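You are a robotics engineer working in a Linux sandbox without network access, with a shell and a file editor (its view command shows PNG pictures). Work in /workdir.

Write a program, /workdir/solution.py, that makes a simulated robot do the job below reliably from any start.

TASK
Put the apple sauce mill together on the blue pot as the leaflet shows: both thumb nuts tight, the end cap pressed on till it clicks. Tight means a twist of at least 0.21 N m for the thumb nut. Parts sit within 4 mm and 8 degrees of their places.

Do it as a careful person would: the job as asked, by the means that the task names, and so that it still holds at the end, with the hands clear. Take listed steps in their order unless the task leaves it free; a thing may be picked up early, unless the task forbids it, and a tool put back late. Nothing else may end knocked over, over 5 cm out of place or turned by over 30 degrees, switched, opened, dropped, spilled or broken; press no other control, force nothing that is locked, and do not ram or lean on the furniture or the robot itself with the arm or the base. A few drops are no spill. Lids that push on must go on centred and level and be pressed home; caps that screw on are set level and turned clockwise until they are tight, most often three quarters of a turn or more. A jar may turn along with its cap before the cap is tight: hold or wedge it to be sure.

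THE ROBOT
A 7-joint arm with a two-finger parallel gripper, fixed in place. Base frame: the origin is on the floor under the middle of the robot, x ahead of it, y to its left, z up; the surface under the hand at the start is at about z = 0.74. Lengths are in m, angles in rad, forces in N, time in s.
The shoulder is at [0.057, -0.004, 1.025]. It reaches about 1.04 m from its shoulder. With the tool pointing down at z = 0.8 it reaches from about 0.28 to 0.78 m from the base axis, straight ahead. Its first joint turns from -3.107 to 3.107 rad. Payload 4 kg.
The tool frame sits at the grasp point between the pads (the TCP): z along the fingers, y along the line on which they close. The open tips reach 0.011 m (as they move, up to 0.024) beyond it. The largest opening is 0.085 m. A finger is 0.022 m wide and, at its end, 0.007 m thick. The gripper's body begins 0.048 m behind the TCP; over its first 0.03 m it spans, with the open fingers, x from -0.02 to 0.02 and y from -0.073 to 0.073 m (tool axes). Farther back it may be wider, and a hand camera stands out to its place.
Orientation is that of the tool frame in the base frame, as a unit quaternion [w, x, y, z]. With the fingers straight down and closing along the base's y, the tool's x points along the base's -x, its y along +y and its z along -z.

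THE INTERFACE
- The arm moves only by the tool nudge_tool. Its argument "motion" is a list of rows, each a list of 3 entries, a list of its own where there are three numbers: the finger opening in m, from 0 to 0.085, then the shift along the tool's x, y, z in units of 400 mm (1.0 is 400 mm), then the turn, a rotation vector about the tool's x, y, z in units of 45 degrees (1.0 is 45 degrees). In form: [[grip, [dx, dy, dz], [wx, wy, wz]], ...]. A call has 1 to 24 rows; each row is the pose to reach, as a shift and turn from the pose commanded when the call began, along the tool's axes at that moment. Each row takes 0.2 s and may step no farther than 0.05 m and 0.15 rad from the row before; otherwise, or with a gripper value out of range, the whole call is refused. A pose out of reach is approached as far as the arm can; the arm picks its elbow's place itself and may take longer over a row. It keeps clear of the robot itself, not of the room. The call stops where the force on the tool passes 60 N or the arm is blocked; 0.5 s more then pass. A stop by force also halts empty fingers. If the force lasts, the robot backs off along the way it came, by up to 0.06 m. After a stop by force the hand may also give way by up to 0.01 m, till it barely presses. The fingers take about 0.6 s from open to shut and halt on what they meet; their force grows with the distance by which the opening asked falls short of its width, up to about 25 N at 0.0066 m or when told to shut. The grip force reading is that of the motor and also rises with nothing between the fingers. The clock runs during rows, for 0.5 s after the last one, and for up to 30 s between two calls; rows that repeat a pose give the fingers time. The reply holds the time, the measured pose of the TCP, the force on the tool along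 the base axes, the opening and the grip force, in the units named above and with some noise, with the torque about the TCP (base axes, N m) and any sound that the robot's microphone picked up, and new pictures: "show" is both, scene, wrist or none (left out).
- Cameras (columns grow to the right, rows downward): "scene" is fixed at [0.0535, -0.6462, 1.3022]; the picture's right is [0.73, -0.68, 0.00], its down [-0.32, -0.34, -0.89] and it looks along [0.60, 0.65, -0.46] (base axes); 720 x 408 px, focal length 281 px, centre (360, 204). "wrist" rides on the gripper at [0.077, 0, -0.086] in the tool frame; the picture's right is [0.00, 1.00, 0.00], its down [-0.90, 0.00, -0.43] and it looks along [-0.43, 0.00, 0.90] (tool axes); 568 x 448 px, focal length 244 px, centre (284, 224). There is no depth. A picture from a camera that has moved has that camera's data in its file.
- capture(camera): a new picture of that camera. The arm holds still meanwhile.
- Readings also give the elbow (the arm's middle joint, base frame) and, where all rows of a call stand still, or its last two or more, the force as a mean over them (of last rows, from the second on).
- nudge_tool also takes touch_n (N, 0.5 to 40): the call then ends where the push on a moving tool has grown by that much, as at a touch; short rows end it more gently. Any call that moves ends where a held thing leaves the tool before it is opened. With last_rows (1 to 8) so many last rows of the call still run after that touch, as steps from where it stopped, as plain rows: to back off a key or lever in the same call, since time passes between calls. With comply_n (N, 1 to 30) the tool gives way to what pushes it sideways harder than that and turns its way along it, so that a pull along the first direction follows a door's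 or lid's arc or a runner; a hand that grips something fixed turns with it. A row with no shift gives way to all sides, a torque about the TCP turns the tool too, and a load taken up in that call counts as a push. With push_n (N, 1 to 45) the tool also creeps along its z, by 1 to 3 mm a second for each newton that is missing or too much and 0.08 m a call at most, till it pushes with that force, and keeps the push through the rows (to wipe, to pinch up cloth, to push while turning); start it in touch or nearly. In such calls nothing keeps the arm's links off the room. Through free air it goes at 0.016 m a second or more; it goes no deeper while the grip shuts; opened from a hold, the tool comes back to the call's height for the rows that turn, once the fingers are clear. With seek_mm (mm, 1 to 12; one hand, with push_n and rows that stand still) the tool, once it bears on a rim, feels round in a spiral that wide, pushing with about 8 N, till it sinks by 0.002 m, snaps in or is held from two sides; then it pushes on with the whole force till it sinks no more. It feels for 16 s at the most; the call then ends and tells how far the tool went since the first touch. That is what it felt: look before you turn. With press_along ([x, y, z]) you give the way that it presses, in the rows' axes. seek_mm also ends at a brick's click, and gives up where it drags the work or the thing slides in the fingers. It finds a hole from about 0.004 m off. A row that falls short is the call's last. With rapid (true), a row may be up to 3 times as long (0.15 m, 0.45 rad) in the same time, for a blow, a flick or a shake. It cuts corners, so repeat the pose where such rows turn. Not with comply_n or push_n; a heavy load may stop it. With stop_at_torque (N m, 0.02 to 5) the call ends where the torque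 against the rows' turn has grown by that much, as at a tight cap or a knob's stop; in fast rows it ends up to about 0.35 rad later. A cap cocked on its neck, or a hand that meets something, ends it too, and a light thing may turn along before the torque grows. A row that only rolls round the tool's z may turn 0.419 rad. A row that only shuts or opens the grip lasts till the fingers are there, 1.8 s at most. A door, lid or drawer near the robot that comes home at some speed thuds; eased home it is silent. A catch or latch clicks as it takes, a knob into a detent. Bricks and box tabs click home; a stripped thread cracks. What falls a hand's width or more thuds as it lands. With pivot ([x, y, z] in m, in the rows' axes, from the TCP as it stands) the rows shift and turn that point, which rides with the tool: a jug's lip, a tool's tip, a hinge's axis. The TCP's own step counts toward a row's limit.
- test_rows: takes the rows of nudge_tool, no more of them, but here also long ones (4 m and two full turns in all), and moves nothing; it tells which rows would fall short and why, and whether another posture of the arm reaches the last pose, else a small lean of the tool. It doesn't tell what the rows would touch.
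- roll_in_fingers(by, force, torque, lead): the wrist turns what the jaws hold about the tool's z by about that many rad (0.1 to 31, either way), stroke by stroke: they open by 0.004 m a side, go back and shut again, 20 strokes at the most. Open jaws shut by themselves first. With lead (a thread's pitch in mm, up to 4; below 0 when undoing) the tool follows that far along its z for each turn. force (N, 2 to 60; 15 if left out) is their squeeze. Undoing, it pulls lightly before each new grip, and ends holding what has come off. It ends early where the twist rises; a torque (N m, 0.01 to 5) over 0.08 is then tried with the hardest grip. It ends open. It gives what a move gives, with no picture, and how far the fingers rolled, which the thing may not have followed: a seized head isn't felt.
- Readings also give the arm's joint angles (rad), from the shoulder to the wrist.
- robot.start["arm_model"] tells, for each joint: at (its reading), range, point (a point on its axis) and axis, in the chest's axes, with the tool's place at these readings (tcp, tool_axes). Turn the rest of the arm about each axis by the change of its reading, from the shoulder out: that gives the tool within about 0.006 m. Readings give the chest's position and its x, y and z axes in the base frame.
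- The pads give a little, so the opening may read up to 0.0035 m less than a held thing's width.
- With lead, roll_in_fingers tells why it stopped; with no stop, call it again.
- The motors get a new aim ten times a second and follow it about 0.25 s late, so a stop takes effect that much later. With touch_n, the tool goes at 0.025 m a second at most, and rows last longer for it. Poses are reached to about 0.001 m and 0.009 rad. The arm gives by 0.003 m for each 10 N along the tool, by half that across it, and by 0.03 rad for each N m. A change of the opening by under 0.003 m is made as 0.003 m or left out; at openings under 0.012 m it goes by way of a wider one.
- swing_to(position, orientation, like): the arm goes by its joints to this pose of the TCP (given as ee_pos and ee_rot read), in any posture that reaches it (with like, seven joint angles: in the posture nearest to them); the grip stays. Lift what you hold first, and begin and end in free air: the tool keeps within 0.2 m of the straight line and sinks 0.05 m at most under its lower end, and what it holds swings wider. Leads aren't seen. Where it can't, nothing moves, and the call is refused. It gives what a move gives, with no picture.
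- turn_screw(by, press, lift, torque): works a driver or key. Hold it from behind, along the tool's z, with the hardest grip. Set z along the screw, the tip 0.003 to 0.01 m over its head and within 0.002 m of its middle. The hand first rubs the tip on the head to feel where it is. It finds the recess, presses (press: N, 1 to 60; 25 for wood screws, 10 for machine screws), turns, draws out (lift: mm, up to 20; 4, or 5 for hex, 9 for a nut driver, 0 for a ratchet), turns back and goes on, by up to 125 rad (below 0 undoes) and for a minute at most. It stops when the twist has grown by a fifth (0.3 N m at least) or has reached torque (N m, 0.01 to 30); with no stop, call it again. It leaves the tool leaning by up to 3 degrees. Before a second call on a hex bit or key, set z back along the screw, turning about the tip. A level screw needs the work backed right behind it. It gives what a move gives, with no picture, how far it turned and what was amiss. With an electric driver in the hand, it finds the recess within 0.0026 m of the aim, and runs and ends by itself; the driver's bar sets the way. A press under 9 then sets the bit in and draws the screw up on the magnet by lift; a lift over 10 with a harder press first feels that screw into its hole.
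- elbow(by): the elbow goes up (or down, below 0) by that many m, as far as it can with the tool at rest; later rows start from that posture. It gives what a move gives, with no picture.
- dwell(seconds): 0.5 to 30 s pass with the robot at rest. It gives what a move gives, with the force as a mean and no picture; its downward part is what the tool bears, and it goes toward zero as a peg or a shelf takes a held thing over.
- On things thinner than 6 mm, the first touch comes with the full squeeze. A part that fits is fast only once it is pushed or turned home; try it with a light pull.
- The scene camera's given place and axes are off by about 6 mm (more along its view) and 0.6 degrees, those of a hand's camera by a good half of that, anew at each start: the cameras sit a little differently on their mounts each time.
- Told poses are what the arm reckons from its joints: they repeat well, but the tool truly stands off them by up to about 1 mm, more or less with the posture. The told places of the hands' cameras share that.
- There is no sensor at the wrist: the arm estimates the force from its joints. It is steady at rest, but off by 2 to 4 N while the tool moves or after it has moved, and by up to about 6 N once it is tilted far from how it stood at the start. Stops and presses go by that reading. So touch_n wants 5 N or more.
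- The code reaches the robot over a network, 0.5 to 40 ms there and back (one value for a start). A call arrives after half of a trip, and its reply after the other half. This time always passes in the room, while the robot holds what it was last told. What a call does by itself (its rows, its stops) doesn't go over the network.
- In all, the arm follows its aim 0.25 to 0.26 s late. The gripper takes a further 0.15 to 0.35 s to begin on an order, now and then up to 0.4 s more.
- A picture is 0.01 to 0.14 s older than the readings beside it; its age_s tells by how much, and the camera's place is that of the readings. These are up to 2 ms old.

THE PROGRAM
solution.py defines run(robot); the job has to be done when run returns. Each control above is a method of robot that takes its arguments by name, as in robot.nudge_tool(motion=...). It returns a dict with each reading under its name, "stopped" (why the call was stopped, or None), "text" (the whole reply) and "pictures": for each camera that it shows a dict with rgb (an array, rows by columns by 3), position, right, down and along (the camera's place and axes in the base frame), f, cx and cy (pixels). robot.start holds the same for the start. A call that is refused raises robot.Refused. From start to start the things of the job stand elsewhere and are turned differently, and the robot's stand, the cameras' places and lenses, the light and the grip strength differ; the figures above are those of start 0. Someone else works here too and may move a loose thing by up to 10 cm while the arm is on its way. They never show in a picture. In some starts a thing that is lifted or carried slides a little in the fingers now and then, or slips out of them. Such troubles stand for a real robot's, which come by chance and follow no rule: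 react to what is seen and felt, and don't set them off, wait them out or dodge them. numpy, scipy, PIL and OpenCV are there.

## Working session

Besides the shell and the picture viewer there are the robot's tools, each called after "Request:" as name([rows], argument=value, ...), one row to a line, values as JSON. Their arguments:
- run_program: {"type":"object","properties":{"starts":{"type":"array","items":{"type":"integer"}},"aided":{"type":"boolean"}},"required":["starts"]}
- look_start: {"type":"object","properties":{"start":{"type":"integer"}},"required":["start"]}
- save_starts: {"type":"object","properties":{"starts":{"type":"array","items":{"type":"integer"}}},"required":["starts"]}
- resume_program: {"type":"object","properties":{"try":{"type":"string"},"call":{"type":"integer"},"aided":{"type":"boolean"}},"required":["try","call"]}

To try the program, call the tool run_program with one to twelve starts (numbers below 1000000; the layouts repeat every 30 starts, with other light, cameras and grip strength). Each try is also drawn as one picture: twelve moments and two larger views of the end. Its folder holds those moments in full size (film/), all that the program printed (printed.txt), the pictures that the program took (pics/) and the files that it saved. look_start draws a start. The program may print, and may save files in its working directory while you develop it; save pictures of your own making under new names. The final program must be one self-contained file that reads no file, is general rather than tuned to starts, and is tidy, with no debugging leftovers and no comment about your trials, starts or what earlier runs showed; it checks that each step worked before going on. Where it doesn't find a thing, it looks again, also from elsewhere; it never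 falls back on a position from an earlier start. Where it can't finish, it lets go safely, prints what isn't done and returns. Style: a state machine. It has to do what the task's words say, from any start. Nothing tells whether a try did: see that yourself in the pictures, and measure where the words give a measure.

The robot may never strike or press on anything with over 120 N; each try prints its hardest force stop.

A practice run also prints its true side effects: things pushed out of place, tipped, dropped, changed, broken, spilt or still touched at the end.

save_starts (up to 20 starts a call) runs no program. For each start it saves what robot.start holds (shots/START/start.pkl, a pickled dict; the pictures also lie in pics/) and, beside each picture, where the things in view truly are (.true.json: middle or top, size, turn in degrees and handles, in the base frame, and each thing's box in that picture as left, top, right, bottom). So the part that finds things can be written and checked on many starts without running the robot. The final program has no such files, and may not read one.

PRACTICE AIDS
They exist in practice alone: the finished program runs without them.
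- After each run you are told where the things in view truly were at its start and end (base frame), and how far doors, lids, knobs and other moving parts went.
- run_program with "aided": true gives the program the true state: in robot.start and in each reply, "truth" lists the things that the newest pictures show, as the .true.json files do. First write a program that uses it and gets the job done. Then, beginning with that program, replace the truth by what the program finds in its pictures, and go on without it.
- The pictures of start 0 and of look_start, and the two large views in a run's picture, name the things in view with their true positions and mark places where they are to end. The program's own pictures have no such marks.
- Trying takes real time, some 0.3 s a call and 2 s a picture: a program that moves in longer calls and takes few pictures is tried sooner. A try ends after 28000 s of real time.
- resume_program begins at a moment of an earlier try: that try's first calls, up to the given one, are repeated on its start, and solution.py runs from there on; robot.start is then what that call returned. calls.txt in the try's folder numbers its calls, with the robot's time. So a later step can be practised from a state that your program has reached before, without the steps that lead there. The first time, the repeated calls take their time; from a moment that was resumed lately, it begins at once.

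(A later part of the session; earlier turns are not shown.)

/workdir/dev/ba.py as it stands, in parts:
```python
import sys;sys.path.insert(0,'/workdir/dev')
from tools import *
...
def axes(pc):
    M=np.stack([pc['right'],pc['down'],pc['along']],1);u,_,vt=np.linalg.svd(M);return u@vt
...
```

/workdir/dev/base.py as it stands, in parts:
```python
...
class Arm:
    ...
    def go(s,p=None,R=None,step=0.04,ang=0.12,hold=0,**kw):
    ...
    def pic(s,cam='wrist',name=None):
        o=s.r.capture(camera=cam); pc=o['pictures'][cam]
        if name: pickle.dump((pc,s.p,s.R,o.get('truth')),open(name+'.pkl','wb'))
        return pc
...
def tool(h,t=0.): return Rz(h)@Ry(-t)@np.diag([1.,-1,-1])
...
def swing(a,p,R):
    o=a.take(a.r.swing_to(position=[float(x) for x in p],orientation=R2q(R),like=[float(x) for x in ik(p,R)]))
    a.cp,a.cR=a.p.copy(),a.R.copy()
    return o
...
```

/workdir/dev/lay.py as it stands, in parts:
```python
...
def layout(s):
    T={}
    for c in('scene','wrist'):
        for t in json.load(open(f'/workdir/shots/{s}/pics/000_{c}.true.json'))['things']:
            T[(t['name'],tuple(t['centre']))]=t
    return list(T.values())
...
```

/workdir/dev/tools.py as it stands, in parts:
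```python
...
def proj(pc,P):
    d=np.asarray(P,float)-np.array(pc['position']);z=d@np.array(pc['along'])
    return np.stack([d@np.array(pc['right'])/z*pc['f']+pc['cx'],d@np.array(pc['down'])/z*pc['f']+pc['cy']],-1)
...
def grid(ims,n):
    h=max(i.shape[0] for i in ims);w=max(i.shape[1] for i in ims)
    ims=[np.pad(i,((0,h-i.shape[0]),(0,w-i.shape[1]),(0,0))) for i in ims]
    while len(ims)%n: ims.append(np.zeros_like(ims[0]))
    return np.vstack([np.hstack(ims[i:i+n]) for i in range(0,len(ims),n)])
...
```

View /workdir/pics/a.png

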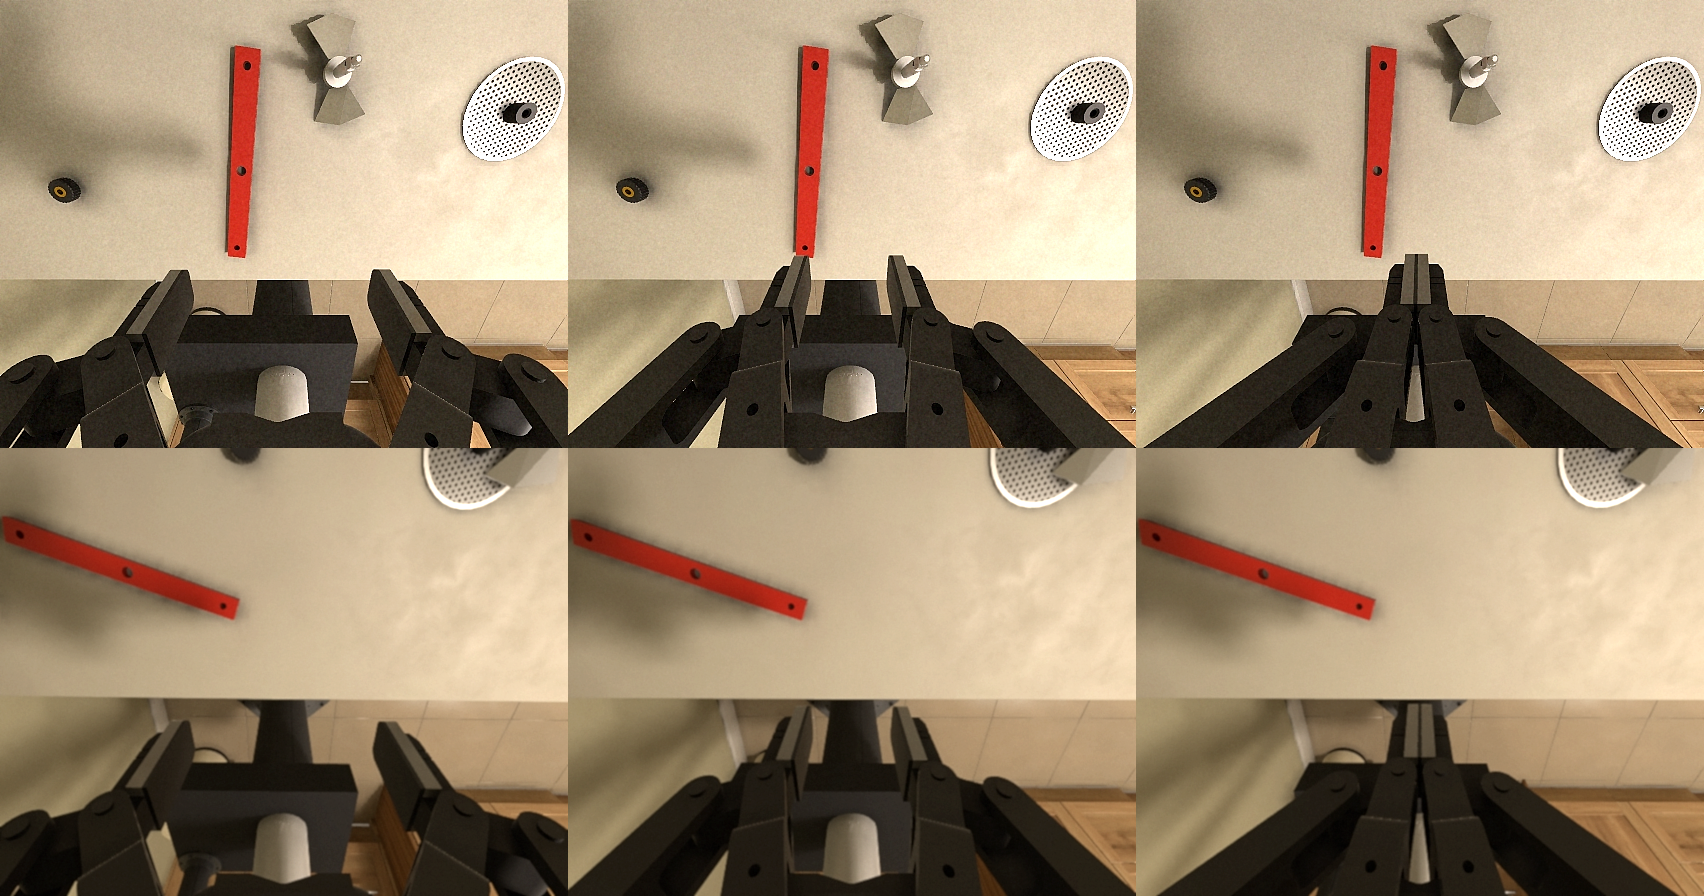

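```bash
mkdir -p /workdir/src; cd /workdir
cat > src/10_geometry.py <<'E'
import numpy as np
import cv2
from scipy.spatial.transform import Rotation

MM = 0.001
TABLE = 0.74
UP = np.array([0.0, 0.0, 1.0])


# ---------------------------------------------------------------- poses (4 x 4 matrices)

def pose(at=(0, 0, 0), turn=(0, 0, 0)):
    """A pose from a position and a rotation vector."""
    T = np.eye(4)
    T[:3, :3] = cv2.Rodrigues(np.array(turn, float))[0]
    T[:3, 3] = at
    return T


def shift(x=0.0, y=0.0, z=0.0):
    return pose((x, y, z))


def rot_x(a):
    return pose(turn=(a, 0, 0))


def rot_y(a):
    return pose(turn=(0, a, 0))


def rot_z(a):
    return pose(turn=(0, 0, a))


def inv(T):
    out = np.eye(4)
    out[:3, :3] = T[:3, :3].T
    out[:3, 3] = -T[:3, :3].T @ T[:3, 3]
    return out


def apply(T, points):
    return np.asarray(points) @ T[:3, :3].T + T[:3, 3]


def moved(T, by=(0, 0, 0), turn=(0, 0, 0)):
    """T shifted, and turned about its own origin, in the axes of the frame it is given in."""
    out = pose(turn=turn) @ T
    out[:3, 3] = T[:3, 3] + by
    return out


def turn_between(A, B):
    """The rotation vector from A to B, in A's axes."""
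    return Rotation.from_matrix(A[:3, :3].T @ B[:3, :3]).as_rotvec()


def distance(A, B):
    return float(np.linalg.norm(A[:3, 3] - B[:3, 3]))


def yaw_of(T):
    return float(np.arctan2(T[1, 0], T[0, 0]))


def lean_of(T):
    return float(np.arccos(np.clip(T[2, 2], -1, 1)))


def wrap(a, period=2 * np.pi):
    return (a + period / 2) % period - period / 2


def unit(v):
    return v / np.maximum(np.linalg.norm(v, axis=-1, keepdims=True), 1e-12)


# ---------------------------------------------------------------- shapes

class Shape:
    """A surface as triangles, and as short pieces of edge with the normals of the faces beside them."""

    FIELDS = ("point", "tangent", "length", "left", "right", "sharp", "weight", "triangles")

    def __init__(self, **arrays):
        self.__dict__.update(arrays)

    def __add__(self, other):
        return Shape(**{k: np.concatenate([getattr(self, k), getattr(other, k)]) for k in self.FIELDS})

    def placed(self, T):
        R = T[:3, :3].T
        return Shape(**dict(self.__dict__, point=apply(T, self.point), triangles=apply(T, self.triangles),
                            tangent=self.tangent @ R, left=self.left @ R, right=self.right @ R))

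    def twice(self):
        """The shape together with its copy half a turn round."""
        return self + self.placed(rot_z(np.pi))

    def outline(self, eye):
        """Indices of the pieces that show as edges from a point, the shape's own cover left aside."""
        to_eye = eye - self.point
        a = np.einsum("ij,ij->i", self.left, to_eye) > 0
        b = np.einsum("ij,ij->i", self.right, to_eye) > 0
        return np.flatnonzero(np.where(self.sharp, a | b, a != b) & (self.weight > 0))


def pieces(count):
    return max(1, int(np.ceil(count)))


def make_shape(edges, quads, spacing):
    """edges: (from, to, normal, normal, sharp, weight); quads: four corners each; all in mm."""
    rows = []
    for a, b, left, right, sharp, weight in edges:
        length = np.linalg.norm(b - a)
        n = pieces(length / spacing)
        rows += [(MM * (a + (b - a) * (i + 0.5) / n), (b - a) / length, MM * length / n, left, right, sharp, weight)
                 for i in range(n)]
    quads = MM * np.array(quads, float)
    columns = [np.array(c) for c in zip(*rows)] + [np.concatenate([quads[:, :3], quads[:, [0, 2, 3]]])]
    return Shape(**dict(zip(Shape.FIELDS, columns)))


def lathe(profile, sides=32, spacing=2.0):
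    """A turned shape. profile: (radius, height[, weight of that rim]) in mm, outward along the foot, then up."""
    def ring(r, z, angles):
        return np.c_[r * np.cos(angles), r * np.sin(angles), np.full(len(angles), z)]

    angles = np.arange(sides + 1) * 2 * np.pi / sides
    rings = [ring(p[0] / np.cos(np.pi / sides), p[1], angles) for p in profile]
    normals = [unit(ring(b[1] - a[1], a[0] - b[0], angles + np.pi / sides)) for a, b in zip(profile, profile[1:])]
    edges, quads = [], []
    for i, p in enumerate(profile):
        below, above = normals[max(i - 1, 0)], normals[min(i, len(normals) - 1)]
        sharp = below is above or below[0] @ above[0] < 0.8
        for k in range(sides):
            if p[0] > 0:
                edges.append((rings[i][k], rings[i][k + 1], below[k], above[k], sharp, p[2] if len(p) > 2 else 1))
            if i < len(normals):
                quads.append([rings[i][k], rings[i][k + 1], rings[i + 1][k + 1], rings[i + 1][k]])
                if abs(above[0, 2]) < 0.95:
                    edges.append((rings[i][k], rings[i + 1][k], above[k], above[(k - 1) % sides], False, 1))
    return make_shape(edges, quads, spacing)


def block(x, y, z, foot=1.0, spacing=2.0):
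    """A box between two limits on each axis, in mm; foot is the weight of its lower edges."""
    low, high = ([np.array([x[i], y[j], h], float) for i, j in ((0, 0), (1, 0), (1, 1), (0, 1))] for h in z)
    sides = [np.array(n, float) for n in ((0, -1, 0), (1, 0, 0), (0, 1, 0), (-1, 0, 0))]
    edges, quads = [], [low[::-1], high]
    for k in range(4):
        m = (k + 1) % 4
        edges += [(high[k], high[m], UP, sides[k], True, 1), (low[k], low[m], -UP, sides[k], True, foot),
                  (low[k], high[k], sides[k], sides[k - 1], True, foot)]
        quads.append([low[k], low[m], high[m], high[k]])
    return make_shape(edges, quads, spacing)


def sheet(corners, spacing=2.0):
    """A thin plate with the given corners in mm."""
    c = np.array(corners, float)
    edges = [(a, b, UP, -UP, True, 1) for a, b in zip(c, np.roll(c, -1, axis=0))]
    return make_shape(edges, [[c[0], a, b, b] for a, b in zip(c[1:], c[2:])], spacing)


def bore(radius, z, x=0.0, weight=1.0):
    """The mouth of a hole in an upper face."""
    return lathe([(radius + 0.01, z, 0), (radius, z, weight)], sides=24).placed(shift(MM * x))


def covered(points, triangles):
    """Which points a triangle hides from the origin."""
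    a, b, c = triangles[:, 0], triangles[:, 1], triangles[:, 2]
    normal = np.cross(b - a, c - a)
    side = np.einsum("ij,ij->i", normal, a)
    keep = np.abs(side) > 1e-13
    a, b, c, normal, side = a[keep], b[keep], c[keep], normal[keep], side[keep]
    sign = np.sign(side)[:, None]
    near = (points * (1 - 1.2 * MM / np.linalg.norm(points, axis=1, keepdims=True))).astype(np.float32)
    hit = near @ (normal / side[:, None]).T.astype(np.float32) > 1
    for u, v in ((a, b), (b, c), (c, a)):
        hit &= near @ (np.cross(u, v) * sign).T.astype(np.float32) > 0
    return hit.any(axis=1)
E
cat > src/30_vision.py <<'E'


# ---------------------------------------------------------------- pictures

def rigid(position, x, y, z):
    u, _, vt = np.linalg.svd(np.stack([x, y, z], axis=1))
    T = np.eye(4)
    T[:3, :3], T[:3, 3] = u @ vt, position
    return T


def sample(image, uv, mode=cv2.INTER_LINEAR):
    """The image's values at an array of pixel positions; zero outside."""
    flat = uv.reshape(-1, 2).astype(np.float32)
    padded = np.zeros((-(-max(len(flat), 1) // 1024) * 1024, 2), np.float32)
    padded[:len(flat)] = flat
    out = cv2.remap(image, padded.reshape(-1, 1024, 2), None, mode)
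    return out.reshape(len(padded), -1)[:len(flat)].reshape(uv.shape[:-1] + image.shape[2:])


class View:
    """A picture of the hand's camera, with the pose it was taken from and its colour gradients."""

    def __init__(self, picture, opening, mount):
        self.rgb = picture["rgb"]
        self.f = picture["f"]
        self.centre = np.array([picture["cx"], picture["cy"]]) - 0.5
        self.told = rigid(*(picture[k] for k in ("position", "right", "down", "along")))
        self.opening = opening
        self.remount(mount)
        smooth = cv2.GaussianBlur(self.rgb.astype(np.float32), (0, 0), 0.7)
        level = cv2.GaussianBlur(smooth.mean(axis=2), (0, 0), 3)[..., None] + 25
        self.gx = cv2.Scharr(smooth, cv2.CV_32F, 1, 0, scale=1 / 32) / level
        self.gy = cv2.Scharr(smooth, cv2.CV_32F, 0, 1, scale=1 / 32) / level
        self.grain = float(np.median(np.linalg.norm(self.gx[:250], axis=2)))

    def remount(self, mount):
        """Takes on a correction of the camera's told place on the hand."""
        self.camera = self.told @ mount
        self.free = self.clear_of_hand(mount)

    def clear_of_hand(self, mount):
        mask = np.full(self.rgb.shape[:2], 255, np.uint8)
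        for hull in hand_hulls(self.opening):
            corners = self.pixels(apply(inv(CAMERA @ mount), hull))
            cv2.fillConvexPoly(mask, cv2.convexHull(np.round(corners).astype(np.int32)), 0)
        return cv2.erode(mask, np.ones((5, 5), np.uint8), borderValue=0)

    def pixels(self, points):
        """Pixel positions of points in the camera's frame."""
        return points[..., :2] / np.maximum(points[..., 2:], 0.005) * self.f + self.centre

    def project(self, points):
        return self.pixels(apply(inv(self.camera), points))

    def on_level(self, uv, z):
        """Where the rays through pixels meet a level plane."""
        rays = np.concatenate([(uv - self.centre) / self.f, np.ones(uv.shape[:-1] + (1,))], axis=-1)
        rays = rays @ self.camera[:3, :3].T
        return self.camera[:3, 3] + rays * (z - self.camera[2, 3]) / np.minimum(rays[..., 2:], -1e-3)

    def edges(self, shape, T, cover=None, masked=True):
        """The pieces of a shape at T (camera frame) that show: indices, pixels, normals and weights."""
        index = shape.outline(inv(T)[:3, 3])
        points = apply(T, shape.point[index])
        uv = self.pixels(points)
        seen = sample(self.free if masked else np.ones_like(self.free), uv, cv2.INTER_NEAREST) > 0
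        triangles = apply(T, shape.triangles)
        if cover is not None:
            triangles = np.concatenate([triangles, apply(inv(self.camera), cover)])
        seen[seen] = ~covered(points[seen], triangles)
        index, points, uv = index[seen], points[seen], uv[seen]
        along = self.pixels(points + shape.tangent[index] @ T[:3, :3].T * shape.length[index, None]) - uv
        weight = shape.weight[index] * np.minimum(np.linalg.norm(along, axis=1), 4) / 4
        return index, uv, unit(along[:, ::-1] * [1, -1]), weight

    def nearest_edges(self, uv, normal, reach):
        """For each pixel, how far along its normal the likeliest edge lies, and how clear it is (0 to 1)."""
        steps = np.arange(-np.ceil(4 * reach + 2), np.ceil(4 * reach + 2) + 1) / 2
        spots = uv[:, None] + steps[:, None] * normal[:, None]
        gx, gy = sample(self.gx, spots, cv2.INTER_CUBIC), sample(self.gy, spots, cv2.INTER_CUBIC)
        nx, ny = normal[:, None, :1], normal[:, None, 1:]
        across, along = np.linalg.norm(gx * nx + gy * ny, axis=2), np.linalg.norm(gx * ny - gy * nx, axis=2)
        before, here, after = across[:, :-2], across[:, 1:-1], across[:, 2:]
        clear = here ** 2 / (here ** 2 + 6 * along[:, 1:-1] ** 2 + (2 * self.grain + 0.008) ** 2)
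        clear *= (here > before) & (here >= after)
        offset = steps[1:-1] + 0.25 * (after - before) / np.maximum(2 * here - before - after, 1e-9)
        best = np.argmax(clear * here ** 0.3 * np.exp(-0.5 * (offset / reach) ** 2), axis=1)[:, None]
        clear = np.take_along_axis(clear, best, 1)[:, 0]
        return np.take_along_axis(offset, best, 1)[:, 0] * (clear > 0), clear


def adjust(sights, spread, reaches, start=None):
    """Finds the numbers x that lay the shapes' edges on those of the pictures.

    sights(x) lists (view, shape, pose in the camera's frame, options of View.edges); spread is how far each
    number may stray from 0. Gives x, the share of the edges that were met, and x's standard errors.
    """
    spread = np.asarray(spread, float)
    x = np.zeros(len(spread)) if start is None else start / spread
    share, normal_matrix = 0.0, np.eye(len(x))
    for reach in reaches:
        now = sights(x * spread)
        nudged = [sights((x + 0.01 * e) * spread) for e in np.eye(len(x))]
        rows = []
        for k, (view, shape, T, options) in enumerate(now):
            index, uv, normal, weight = view.edges(shape, T, **options)
            slopes = [((view.pixels(apply(s[k][2], s[k][1].point[index])) - uv) * normal).sum(1) / 0.01
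                      for s in nudged]
            rows.append(np.column_stack([weight, *view.nearest_edges(uv, normal, reach), *slopes]))
        rows = np.concatenate(rows)
        weight, offset, clear, J = rows[:, 0], rows[:, 1], rows[:, 2], rows[:, 3:]
        step = np.zeros(len(x))
        for _ in range(5):
            w = weight * clear / (1 + ((offset - J @ step) / (0.6 * reach)) ** 2) ** 2 / (0.3 + 0.4 * reach) ** 2
            normal_matrix = J.T @ (J * w[:, None]) + np.eye(len(x))
            step = np.linalg.solve(normal_matrix, J.T @ (w * offset) - x)
        x = x + step
        share = (weight * clear * np.exp(-0.5 * ((offset - J @ step) / 0.8) ** 2)).sum() / (weight.sum() + 3)
    return x * spread, float(share), np.sqrt(np.diag(np.linalg.inv(normal_matrix))) * spread
E
cat > src/20_models.py <<'E'


# ---------------------------------------------------------------- the hand

CAMERA = pose((0.0762, 0.0, -0.0858)) @ rot_y(-0.4443) @ rot_z(np.pi / 2)


def tip_of(opening):
    """How far the finger tips reach beyond the TCP at an opening."""
    return np.interp(opening, (0, 0.02, 0.04, 0.06, 0.085), (0.0242, 0.0238, 0.0218, 0.0183, 0.011))


def corners_of(x, y, z):
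    return np.array([(i, j, k) for i in x for j in y for k in z])


def hand_hulls(opening):
    """Corner points of convex bodies that hold the fingers and the palm, in the tool's frame."""
    half, tip = opening / 2, tip_of(opening)
    pad = corners_of((-0.011, 0.011), (half, half + 0.0075), (tip, tip - 0.038))
    back = corners_of((-0.008, 0.008), (half + 0.003, half + 0.015), (tip - 0.008, tip - 0.04))
    link = np.vstack([corners_of((-0.015, 0.015), (half, half + 0.031), (tip - 0.038, tip - 0.05)),
                      corners_of((-0.02, 0.02), (0.004 + half / 3, 0.075), (-0.07,))])
    palm = corners_of((-0.03, 0.03), (-0.04, 0.04), (-0.05, -0.07))
    return [h * (1, side, 1) for h in (pad, back, link) for side in (1, -1)] + [palm]
E
cat > dev/env.py <<'E'
import sys,glob,pickle,json
sys.path.insert(0,'/workdir/dev')
from tools import *
for _f in sorted(glob.glob('/workdir/src/*.py')): exec(compile(open(_f).read(),_f,'exec'))
np.set_printoptions(precision=3,suppress=True,linewidth=170)
def overlay(view,items,c=None,half=None,N=420,gain=1.3,box=None):
    """items: (shape, world pose[, options]); zoomed crop around world point c"""
    if box is None:
        u=view.project(np.array(c,float));h=half*view.f/apply(inv(view.camera),c)[2]*1.1
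    else: u,h=np.array(box[:2]),box[2]
    k=N/(2*h);A=np.array([[k,0,N/2-k*u[0]],[0,k,N/2-k*u[1]]])
    im=cv2.warpAffine(view.rgb[:,:,::-1].copy(),A,(N,N),flags=cv2.INTER_CUBIC)
    im=np.clip(255*(im/255.*gain)**.8,0,255).astype('u1')
    for it in items:
        i,uv,n,w=view.edges(it[0],inv(view.camera)@it[1],**(it[2] if len(it)>2 else {}))
        for p in uv@A[:,:2].T+A[:,2]: cv2.circle(im,(int(p[0]*16),int(p[1]*16)),14,(255,255,0),-1,cv2.LINE_AA,4)
    return im
E
python3 - <<'E'
import sys;sys.path.insert(0,'dev')
exec(open('dev/env.py').read())
Ts=[]
for f in glob.glob('runs/008_*/sv*.pkl')+glob.glob('runs/008_*/roll*.pkl'):
    pc,p,R,_=pickle.load(open(f,'rb'));T=np.eye(4);T[:3,:3]=R;T[:3,3]=p
    D=inv(CAMERA)@inv(T)@rigid(*(pc[k] for k in ("position", "right", "down", "along")))
    Ts.append(np.r_[D[:3,3],Rotation.from_matrix(D[:3,:3]).as_rotvec()]*1e3)
print(np.mean(Ts,0),np.std(Ts,0))
ims=[]
for i,g in enumerate((0.085,0.06,0.04,0.02,0.0)):
    pc=pickle.load(open(f'runs/008_start0/f{i}.pkl','rb'))[0]
    v=View(pc,g,pose(np.array([1.15,-1.2,3])*MM,np.array([-4.2,3,.5])*MM))
    im=np.clip(255*(v.rgb[:,:,::-1]/255.)**.6,0,255).astype('u1')
    cs,_=cv2.findContours(v.free,cv2.RETR_LIST,cv2.CHAIN_APPROX_NONE);cv2.drawContours(im,cs,-1,(0,255,0),1)
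    ims.append(im[230:])
    if i in(0,3): ims.append(cv2.resize(im[245:354,(100 if i==0 else 200):][:,:284//2*2][:,:284],None,fx=2,fy=2,interpolation=cv2.INTER_CUBIC))
cv2.imwrite('pics/a.png',grid(ims,3))
E
```

```text
[-0.035 -0.333 -0.078 -0.255 -0.04   0.114] [0.707 0.669 0.292 0.974 0.934 0.923]
```

View /workdir/pics/a.png

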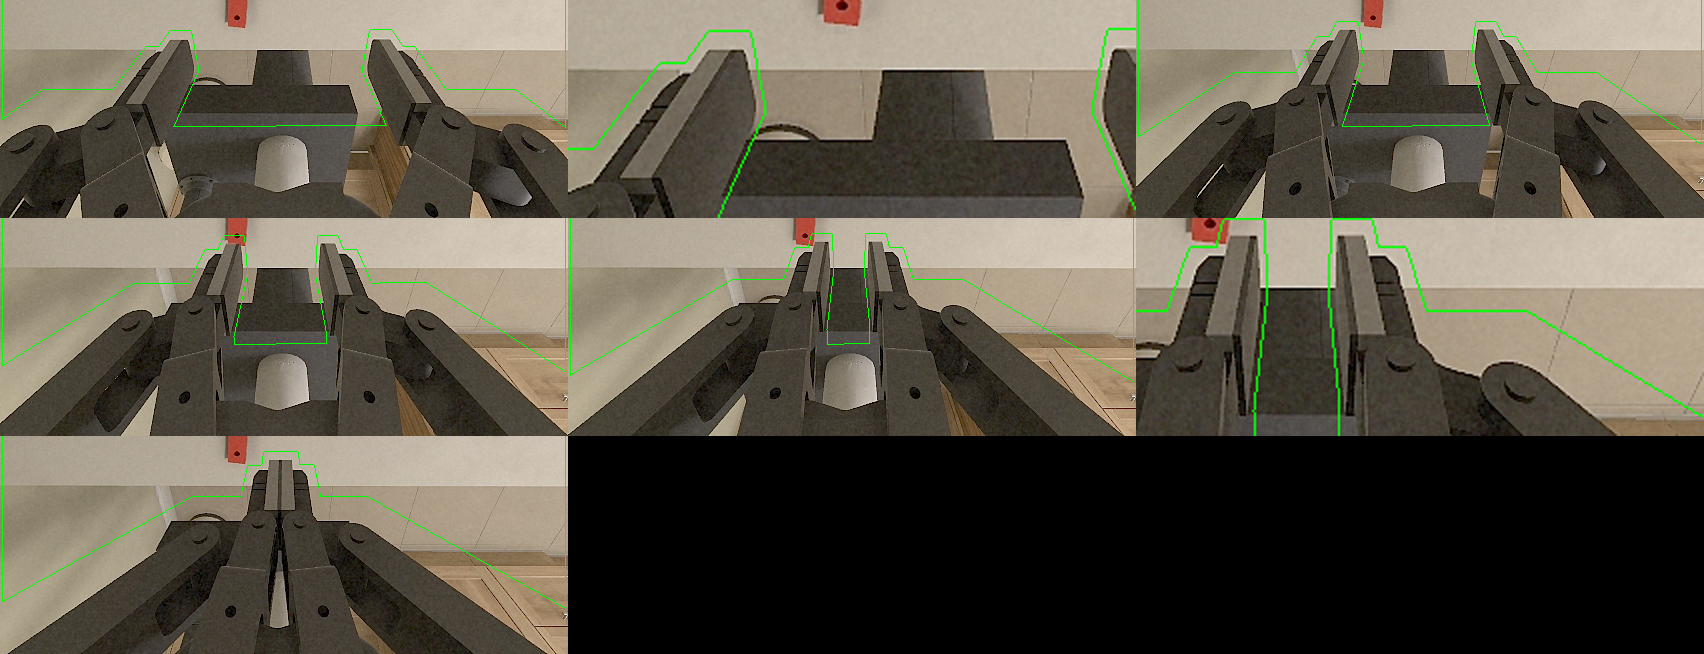

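```bash
cd /workdir; python3 - <<'E'
exec(open('dev/env.py').read())
def D(pc,p,R):
    T=np.eye(4);T[:3,:3]=R;T[:3,3]=p
    D=inv(CAMERA)@inv(T)@rigid(*(pc[k] for k in ("position", "right", "down", "along")))
    return np.r_[D[:3,3],Rotation.from_matrix(D[:3,:3]).as_rotvec()]*1e3
for pat in ('008_start0/sv*','008_start4/sv*','008_start5/sv*','008_*/roll*','008_*/f?','007*/*'):
    Ts=[D(*pickle.load(open(f,'rb'))[:3]) for f in glob.glob(f'runs/{pat}.pkl')]
    print(pat,np.mean(Ts,0),np.std(Ts,0))
Ts=[]
for s in range(30):
    d=pickle.load(open(f'shots/{s}/start.pkl','rb'));q=d['ee_rot']
    Ts.append(D(d['pictures']['wrist'],d['ee_pos'],Rotation.from_quat(q[1:]+q[:1]).as_matrix()))
print(np.mean(Ts,0),np.std(Ts,0))
E
```

```text
008_start0/sv* [-0.941 -0.823 -0.212  0.394 -0.146 -0.117] [0.247 0.549 0.165 0.743 0.621 0.557]
008_start4/sv* [ 0.123  0.434  0.024 -0.77   0.1    0.558] [0.355 0.251 0.155 0.86  0.75  0.772]
008_start5/sv* [ 0.711 -0.238 -0.072 -0.351 -0.243 -0.081] [0.24  0.307 0.16  0.555 1.01  0.62 ]
008_*/roll* [-0.035 -0.506 -0.066 -0.273  0.039  0.105] [0.655 0.663 0.394 1.097 1.066 1.143]
008_*/f? [-0.103 -0.216 -0.193 -0.159 -0.742  0.276] [0.83  0.574 0.303 0.896 0.624 0.83 ]
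007*/* [ 0.892 -0.399  0.122 -1.218  0.021  0.404] [0.336 0.38  0.431 0.751 0.828 0.873]
[ 0.042 -0.709 -0.291 -0.84   0.018 -0.149] [0.702 0.667 0.355 1.058 0.989 1.121]
```

```bash
cd /workdir; python3 - <<'E'
exec(open('dev/env.py').read())
def D(pc,p,R):
    T=rigid(*(pc[k] for k in ("position", "right", "down", "along")))@inv(CAMERA)
    return np.r_[T[:3,3]-p,Rotation.from_matrix(T[:3,:3]@R.T).as_rotvec()]*1e3
for pat in ('008_start0/sv*','008_start0/roll*','008_start0/f?','007*/*0','007*/*1','007*/*3','008_start4/sv*','008_start4/roll*','008_start5/sv*','008_start5/roll*'):
    Ts=[D(*pickle.load(open(f,'rb'))[:3]) for f in glob.glob(f'runs/{pat}.pkl')]
    print(pat,np.mean(Ts,0),np.std(Ts,0))
for f in sorted(glob.glob('runs/008_start0/*.pkl')):
    d=pickle.load(open(f,'rb'));print(f[-9:],d[1],D(*d[:3]))
E
```

```text
008_start0/sv* [ 1.049  0.926 -0.033  0.154 -0.456  0.055] [0.274 0.145 0.199 0.755 0.613 0.507]
008_start0/roll* [ 0.797  1.007 -0.204  1.109 -0.638 -0.433] [0.384 0.478 0.14  0.876 0.797 0.541]
008_start0/f? [ 1.167  1.379  0.115  0.902 -0.267 -1.396] [0.003 0.002 0.046 0.009 0.04  0.038]
007*/*0 [ 0.096  0.921 -0.082  0.583 -1.405 -0.358] [0.198 0.195 0.168 0.536 0.625 0.991]
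007*/*1 [ 0.021  0.982 -0.344  0.358 -1.571 -0.138] [0.126 0.149 0.163 0.864 0.649 0.963]
007*/*3 [ 0.047  0.651 -0.315  0.567 -1.187 -0.306] [0.157 0.258 0.187 0.647 0.871 0.771]
008_start4/sv* [-0.65  -0.014  0.11  -0.2    0.905 -0.491] [0.191 0.234 0.127 0.751 0.641 0.859]
008_start4/roll* [-0.873  0.114 -0.096 -0.585  0.86  -0.553] [0.305 0.458 0.17  0.892 0.709 0.731]
008_start5/sv* [ 0.045 -0.77   0.041  0.4    0.199  0.115] [0.096 0.225 0.131 0.889 0.576 0.753]
008_start5/roll* [-0.277 -0.709 -0.114  0.502 -0.298  0.757] [0.215 0.371 0.151 0.989 1.113 1.153]
t0/f0.pkl [ 0.45  -0.     0.949] [ 1.171  1.381  0.172  0.898 -0.312 -1.415]
t0/f1.pkl [ 0.45  -0.     0.949] [ 1.163  1.381  0.079  0.898 -0.221 -1.415]
t0/f2.pkl [ 0.45  -0.     0.949] [ 1.167  1.381  0.075  0.898 -0.267 -1.415]
t0/f3.pkl [ 0.45  -0.     0.949] [ 1.163  1.381  0.079  0.898 -0.221 -1.415]
t0/f4.pkl [ 0.45  -0.     0.949] [ 1.171  1.375  0.172  0.92  -0.312 -1.319]
roll0.pkl [0.6 0.  1. ] [ 1.414  0.645 -0.034  1.714 -1.827 -0.54 ]
roll1.pkl [ 0.6 -0.   1. ] [ 0.905  1.566 -0.147  0.75  -0.287  0.147]
roll2.pkl [ 0.6 -0.   1. ] [ 0.322  1.616 -0.231  0.145  0.455 -1.423]
roll3.pkl [0.6 0.  1. ] [ 0.462  0.655 -0.152  2.507 -0.309 -0.17 ]
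roll4.pkl [0.6 0.  1. ] [ 0.883  0.554 -0.455  0.43  -1.22  -0.178]
0/sv0.pkl [0.489 0.133 1.02 ] [ 1.243  1.072 -0.241  0.369  0.292  0.391]
0/sv1.pkl [ 0.504 -0.068  1.02 ] [ 1.203  0.939 -0.086  0.664  0.234 -0.048]
0/sv2.pkl [ 0.431 -0.255  1.02 ] [ 1.105  0.863 -0.378 -0.496 -0.901  0.519]
0/sv3.pkl [ 0.573 -0.432  1.02 ] [ 0.628  0.627  0.233  0.972  0.203 -0.363]
0/sv4.pkl [ 0.689 -0.23   1.021] [ 0.71   0.963  0.068 -0.839 -0.877 -0.402]
0/sv5.pkl [ 0.73  -0.001  1.02 ] [ 0.993  0.914  0.057  1.1   -1.198  0.874]
0/sv6.pkl [0.699 0.198 1.02 ] [ 1.458  1.102  0.115 -0.69  -0.943 -0.583]
```

```bash
cd /workdir
cat > dev/meas.py <<'E'
exec(open('/workdir/dev/env.py').read())
_cnt={'rec':[],'i':0,'on':False}
def pieces(c):
    if not _cnt['on']: return max(1,int(np.ceil(c)))
    i=_cnt['i'];_cnt['i']+=1
    if i>=len(_cnt['rec']): _cnt['rec'].append(max(1,int(np.ceil(c))))
    return _cnt['rec'][i]
def tw(x): return pose(x[:3],x[3:6])
def measure(views,fn,par,T0,spread=(.003,.003,.001,1e-6,1e-6,.05),reaches=(4,3,2,1.5,1,.7,.7),mount=None,opt={}):
    """par: name -> (value, spread). mount: fit as well when given"""
    names=list(par);v0=np.array([par[k][0] for k in names],float);_cnt.update(rec=[],on=True);cache={}
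    def shp(d):
        k=tuple(d)
        if k not in cache: _cnt['i']=0;cache[k]=fn(**dict(zip(names,v0+d)))
        return cache[k]
    nm=6 if mount is not None else 0
    def S(x):
        T=moved(T0,x[:3],x[3:6]);s=shp(x[6+nm:])
        return [(v,s,inv(v.told@mount@tw(x[6:12]) if nm else v.camera)@T,opt) for v in views]
    x,sh,sd=adjust(S,list(spread)+[.003]*(nm//2)+[.006]*(nm//2)+[par[k][1] for k in names],reaches)
    T=moved(T0,x[:3],x[3:6]);s=shp(x[6+nm:]);_cnt['on']=False
    print('share %.2f'%sh,'at',T[:3,3]*1e3,'yaw %.2f lean %.2f'%(np.degrees(yaw_of(T)),np.degrees(lean_of(T))),' '.join(f'{k}={a:.2f}({b:.2f})' for k,a,b in zip(names,v0+x[6+nm:],sd[6+nm:])))
    if nm:
        M=mount@tw(x[6:12]);print('  mount',M[:3,3]*1e3,turn_between(np.eye(4),M)*1e3,sd[6:12]*1e3)
        for v in views: v.remount(M)
        return s,T,M
    return s,T
def load(pat,M,op=0.085): return [View(pickle.load(open(f,'rb'))[0],op,M) for f in sorted(glob.glob('/workdir/runs/'+pat+'.pkl'))]
def near(vs,c,d):
    return [v for v in vs if np.linalg.norm(v.camera[:3,3]-c)<d and sample(v.free,v.project(np.array([c])),0)[0]>0]
def bar(L=119,W=12,H=10,hx=104,r1=4,r0=5.5):
    return block((-L,L),(-W,W),(0,H),foot=0.3)+bore(r0,H)+bore(r1,H,hx).twice()
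E
python3 - <<'E'
exec(open('dev/meas.py').read())
M0=pose(np.array([1.15,-1.2,3])*MM,np.array([-4.2,3,.5])*MM)
par=dict(L=(119,.5),W=(12,.5),H=(10,.5),hx=(104,2),r1=(4,1),r0=(5.5,1))
c=np.array([0.461,0.048,0.74])
for pat in ('007*/*','008_start0/[rs]*','00[78]_start0/*'):
    vs=near(load(pat,M0),c,.45);print(len(vs))
    s,T,M=measure(vs,bar,par,pose(c,(0,0,np.radians(173))),mount=M0)
pickle.dump(M,open('dev/M0.pkl','wb'))
for st,c,y in((5,[0.508,0.167,.74],71),(4,[0.515,0.282,.74],-110)):
    vs2=near(load(f'008_start{st}/[rs]*',np.eye(4)),np.array(c),.55);print(len(vs2))
    measure(vs2,bar,par,pose(c,(0,0,np.radians(y))),mount=np.eye(4),reaches=(6,4,3,2,1.5,1,.7,.7))
vs=load('007*/bar*',M)
cv2.imwrite('pics/a.png',grid([overlay(v,[(s,T)],apply(T,[x,0,.005]),.02) for v in vs[:2] for x in(-.104,0)],4))
E
```

```text
6
share 0.86 at [461.547  48.548 740.385] yaw 172.76 lean 0.00 L=118.72(0.18) W=12.00(0.02) H=9.87(0.11) hx=103.79(0.21) r1=3.69(0.13) r0=5.61(0.04)
  mount [ 1.939 -1.446  3.602] [-5.684  1.719  1.377] [0.146 0.193 0.214 0.597 1.039 0.449]
7
share 0.79 at [460.655  48.336 740.085] yaw 172.87 lean 0.00 L=118.83(0.17) W=11.98(0.04) H=9.70(0.40) hx=103.98(0.21) r1=3.42(0.13) r0=5.27(0.15)
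  mount [ 1.297 -1.802  3.792] [-4.936  2.743 -0.889] [0.401 0.633 0.95  1.366 1.113 0.889]
18
share 0.82 at [460.577  48.589 739.256] yaw 172.76 lean 0.00 L=119.12(0.09) W=12.08(0.01) H=9.73(0.11) hx=104.24(0.12) r1=3.52(0.07) r0=5.40(0.06)
  mount [ 2.074 -2.284  3.898] [-5.819  0.273  0.268] [0.079 0.164 0.132 0.298 0.36  0.268]
7
share 0.65 at [508.591 166.392 740.002] yaw 70.96 lean 0.00 L=119.22(0.19) W=13.53(0.05) H=10.01(0.48) hx=104.21(0.69) r1=4.96(0.36) r0=6.59(0.36)
  mount [-0.624 -0.328  4.81 ] [-0.387  1.948 -2.362] [0.684 0.83  0.771 1.539 1.719 0.74 ]
5
share 0.89 at [513.433 281.231 738.685] yaw -110.10 lean 0.00 L=119.03(0.23) W=11.87(0.06) H=9.51(0.29) hx=104.11(0.32) r1=3.54(0.20) r0=5.28(0.23)
  mount [0.98  0.483 0.199] [ 5.256 -2.182  2.532] [0.975 1.117 0.689 2.197 1.917 1.074]
```

View /workdir/pics/a.png

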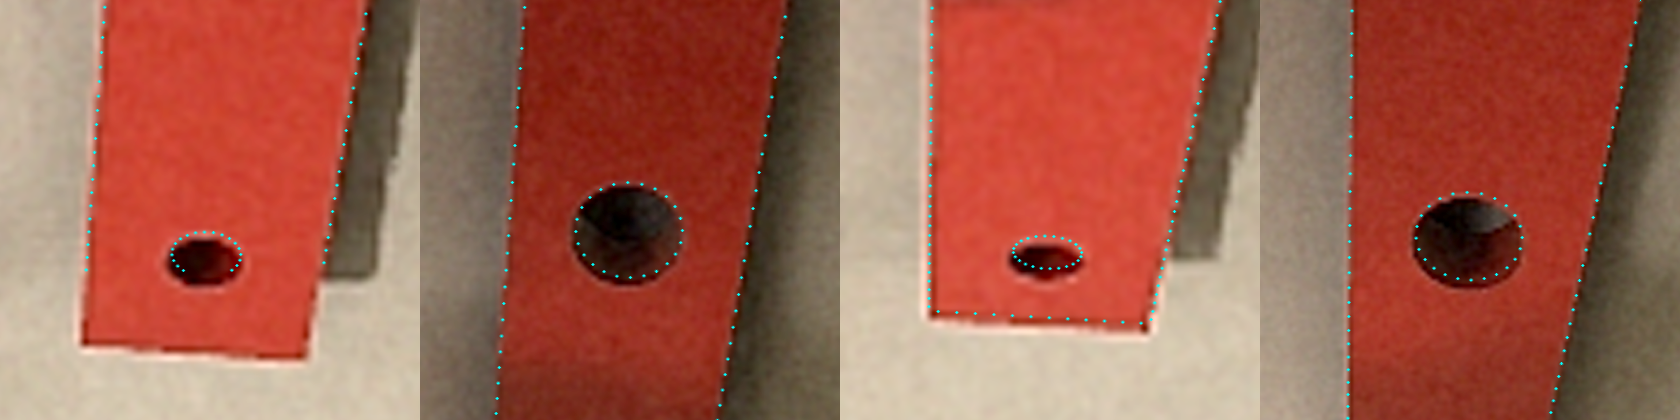

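```bash
cd /workdir; cat >> dev/base.py <<'E'
E
cat > dev/ex3.py <<'E'
def run(robot):
    a=Arm(robot)
    T={t['name']:t for t in robot.start['truth']}
    c=np.array(T['bridge bar']['centre']);az=np.arctan2(c[1],c[0]-.06)
    p=np.array([c[0],c[1],0.87])
    swing(a,p+[0,0,.12],tool(az-2.5,0));a.go(p,tool(az-2.5,0),hold=2)
    for i,h in enumerate((-2.5,-1.5,-.5,.5,1.5,2.5)):
        a.go(p,tool(az+h,0),hold=2); a.pic(name=f'roll{i}')
    a.go(p,tool(az+1,0))
    for i,d in enumerate(([.05,0,0],[0,.06,0],[-.06,0,0],[0,-.06,0],[0,0,.08],[0,0,-.07])):
        a.go(p+d,tool(az,0),hold=2); a.pic(name=f'tr{i}')
    for i,(h,t) in enumerate(((0,.45),(0,-.4),(1.5,.45),(1.5,-.4))):
        R=tool(az+h,t);a.go(c-R[:,2]*.13,R,hold=2); a.pic(name=f'ti{i}')
    a.go([0.5,-0.05,0.9],tool(0,0.3))
    for i,g in enumerate((0.085,0.06,0.04,0.02,0.0)):
        a.go(grip=g,hold=5);a.pic(name=f'f{i}');print(a.w,end=' ')
E
cat dev/base.py dev/ex3.py > solution.py
```

```text
(no output)
```

Request:
run_program(starts=[0,5,8,26], aided=true)

```text
start 0: the program ran to its end; ended at 73 s after 46 calls; force stops 0; side effects: none; picture: runs/009_start0/film.png
truly, at the start (base frame, m): mill pot middle [0.744, 0.126, 0.813], turned 5.0 degrees; mill hopper middle [0.753, 0.446, 0.773], turned 169.0 degrees; sieve disc middle [0.523, -0.247, 0.75], turned 115.0 degrees; mill rotor middle [0.557, -0.052, 0.787], turned -170.0 degrees; spacer sleeve middle [0.642, 0.282, 0.755], turned 8.0 degrees; bridge bar middle [0.461, 0.048, 0.745], turned 173.0 degrees; mill crank middle [0.768, -0.014, 0.761], turned -168.0 degrees; thumb nut middle [0.568, 0.442, 0.749], turned -31.0 degrees; thumb nut middle [0.437, 0.259, 0.749], turned -161.0 degrees; end cap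 middle [0.708, -0.21, 0.748], turned -94.0 degrees; rotor rest middle [0.765, -0.105, 0.756], turned -90.0 degrees
truly, at the end (base frame, m): mill pot middle [0.744, 0.126, 0.813], turned 5.0 degrees; mill hopper middle [0.753, 0.446, 0.773], turned 169.0 degrees; sieve disc middle [0.523, -0.247, 0.75], turned 115.0 degrees; mill rotor middle [0.542, -0.145, 0.781], turned -173.0 degrees; spacer sleeve middle [0.642, 0.282, 0.755], turned 8.0 degrees; bridge bar middle [0.461, 0.048, 0.745], turned 173.0 degrees; mill crank middle [0.768, -0.014, 0.761], turned -168.0 degrees; thumb nut middle [0.568, 0.442, 0.749], turned -31.0 degrees; thumb nut middle [0.437, 0.259, 0.749], turned -161.0 degrees; end cap middle [0.708, -0.21, 0.748], turned -94.0 degrees; rotor rest middle [0.765, -0.105, 0.756], turned -90.0 degrees; topping spoon middle [0.825, -0.29, 0.809], turned -90.0 degrees; topping spoon middle [0.825, -0.34, 0.809], turned -90.0 degrees
0.0851 0.06 0.0399 0.0201 0.0

start 5: the program ran to its end; ended at 72 s after 46 calls; force stops 0; side effects: none; picture: runs/009_start5/film.png
truly, at the start (base frame, m): mill pot middle [0.757, 0.152, 0.813], turned -79.0 degrees; mill hopper middle [0.778, 0.448, 0.773], turned 95.0 degrees; sieve disc middle [0.619, -0.175, 0.75], turned 166.0 degrees; mill rotor middle [0.628, -0.215, 0.79], turned -12.0 degrees; spacer sleeve middle [0.578, 0.389, 0.755], turned 138.0 degrees; bridge bar middle [0.508, 0.167, 0.745], turned 71.0 degrees; mill crank middle [0.698, -0.034, 0.761], turned -18.0 degrees; thumb nut middle [0.485, 0.351, 0.749], turned 33.0 degrees; thumb nut middle [0.614, 0.036, 0.749], turned -40.0 degrees; end cap middle [0.72, -0.106, 0.748], turned 95.0 degrees
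truly, at the end (base frame, m): mill pot middle [0.757, 0.152, 0.813], turned -79.0 degrees; mill hopper middle [0.778, 0.448, 0.773], turned 95.0 degrees; sieve disc middle [0.619, -0.175, 0.75], turned 166.0 degrees; mill rotor middle [0.628, -0.215, 0.79], turned -12.0 degrees; bridge bar middle [0.508, 0.167, 0.745], turned 71.0 degrees; mill crank middle [0.698, -0.034, 0.761], turned -18.0 degrees; thumb nut middle [0.485, 0.351, 0.749], turned 33.0 degrees; thumb nut middle [0.614, 0.036, 0.749], turned -40.0 degrees; end cap middle [0.72, -0.106, 0.748], turned 95.0 degrees; rotor rest middle [0.815, -0.105, 0.756], turned -90.0 degrees
0.0851 0.0604 0.0403 0.0205 0.0

start 8: the program ran to its end; ended at 71 s after 46 calls; force stops 0; side effects: none; picture: runs/009_start8/film.png
truly, at the start (base frame, m): mill pot middle [0.636, 0.106, 0.813], turned -73.0 degrees; mill hopper middle [0.693, 0.461, 0.773], turned 89.0 degrees; sieve disc middle [0.368, 0.061, 0.75], turned -59.0 degrees; mill rotor middle [0.393, -0.149, 0.787], turned 30.0 degrees; spacer sleeve middle [0.409, 0.33, 0.755], turned 110.0 degrees; bridge bar middle [0.486, 0.045, 0.745], turned -89.0 degrees; mill crank middle [0.391, -0.263, 0.761], turned 114.0 degrees; thumb nut middle [0.633, 0.306, 0.749], turned -98.0 degrees; thumb nut middle [0.48, 0.3, 0.749], turned 123.0 degrees; end cap middle [0.593, -0.155, 0.748], turned -63.0 degrees
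truly, at the end (base frame, m): mill pot middle [0.636, 0.106, 0.813], turned -73.0 degrees; mill hopper middle [0.693, 0.461, 0.773], turned 89.0 degrees; sieve disc middle [0.368, 0.061, 0.75], turned -59.0 degrees; mill rotor middle [0.393, -0.149, 0.787], turned 30.0 degrees; spacer sleeve middle [0.409, 0.33, 0.755], turned 110.0 degrees; bridge bar middle [0.486, 0.045, 0.745], turned -89.0 degrees; mill crank middle [0.391, -0.263, 0.761], turned 114.0 degrees; thumb nut middle [0.48, 0.3, 0.749], turned 123.0 degrees; end cap middle [0.593, -0.155, 0.748], turned -63.0 degrees; rotor rest middle [0.665, -0.105, 0.756], turned -90.0 degrees; topping spoon middle [0.725, -0.29, 0.809], turned -90.0 degrees; topping spoon middle [0.725, -0.34, 0.809], turned -90.0 degrees; apple sauce mill leaflet middle [0.879, 0.09, 0.873], turned -89.0 degrees; topping spoon middle [0.725, -0.39, 0.809], turned -90.0 degrees; spoon block middle [0.725, -0.395, 0.755], turned -90.0 degrees; caddy deck middle [0.565, -0.458, 0.754], turned -90.0 degrees
0.0853 0.0601 0.04 0.02 0.0

start 26: the program ran to its end; ended at 69 s after 46 calls; force stops 0; side effects: none; picture: runs/009_start26/film.png
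truly, at the start (base frame, m): mill pot middle [0.651, 0.051, 0.813], turned -89.0 degrees; mill hopper middle [0.631, 0.361, 0.773], turned -103.0 degrees; sieve disc middle [0.432, -0.068, 0.75], turned 155.0 degrees; mill rotor middle [0.403, -0.199, 0.787], turned -93.0 degrees; spacer sleeve middle [0.465, 0.167, 0.755], turned -129.0 degrees; bridge bar middle [0.357, 0.128, 0.745], turned 57.0 degrees; mill crank middle [0.547, -0.221, 0.761], turned 18.0 degrees; thumb nut middle [0.358, 0.269, 0.749], turned 83.0 degrees; thumb nut middle [0.457, 0.439, 0.749], turned -20.0 degrees
truly, at the end (base frame, m): mill pot middle [0.651, 0.051, 0.813], turned -89.0 degrees; mill hopper middle [0.631, 0.361, 0.773], turned -103.0 degrees; sieve disc middle [0.432, -0.068, 0.75], turned 155.0 degrees; mill rotor middle [0.403, -0.199, 0.787], turned -93.0 degrees; spacer sleeve middle [0.465, 0.167, 0.755], turned -129.0 degrees; bridge bar middle [0.357, 0.128, 0.745], turned 57.0 degrees; mill crank middle [0.547, -0.221, 0.761], turned 18.0 degrees; thumb nut middle [0.358, 0.269, 0.749], turned 83.0 degrees; thumb nut middle [0.457, 0.439, 0.749], turned -20.0 degrees; end cap middle [0.699, -0.287, 0.748], turned -41.0 degrees; rotor rest middle [0.665, -0.155, 0.756], turned -90.0 degrees; topping spoon middle [0.725, -0.34, 0.809], turned -90.0 degrees; apple sauce mill leaflet middle [0.893, 0.086, 0.873], turned -89.0 degrees; topping spoon middle [0.725, -0.39, 0.809], turned -90.0 degrees
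clock: 45.8
ee_pos: [0.3272, 0.1162, 0.8355]
ee_rot: [-0.026, 0.972, 0.197, 0.123]
ft_force: [-1.3, 1.3, 0.2]
wrist_torque: [-0.1, -0.18, -0.02]
grip_width: 0.0852
grasp_force: 0.1
joint angles: [0.195, 0.276, -0.251, 2.529, 0.665, 0.119, -0.681]
elbow: [0.1718, 0.0171, 1.4299]
out of reach, approached as far as the arm can: row 3 (row 3: joint 4 at its end (1 is at the shoulder); short by 0.016 m and 0.087 rad)
joints allow a turn about the tool's z of: [3.142, -4.538]
chest position: [0.0, -0.0002, 1.0247]
chest axes: [[1.0, 0.0, 0.0], [0.0, 1.0, 0.0], [0.0, 0.0, 1.0]]
0.0852 0.0605 0.0404 0.0204 0.0
```

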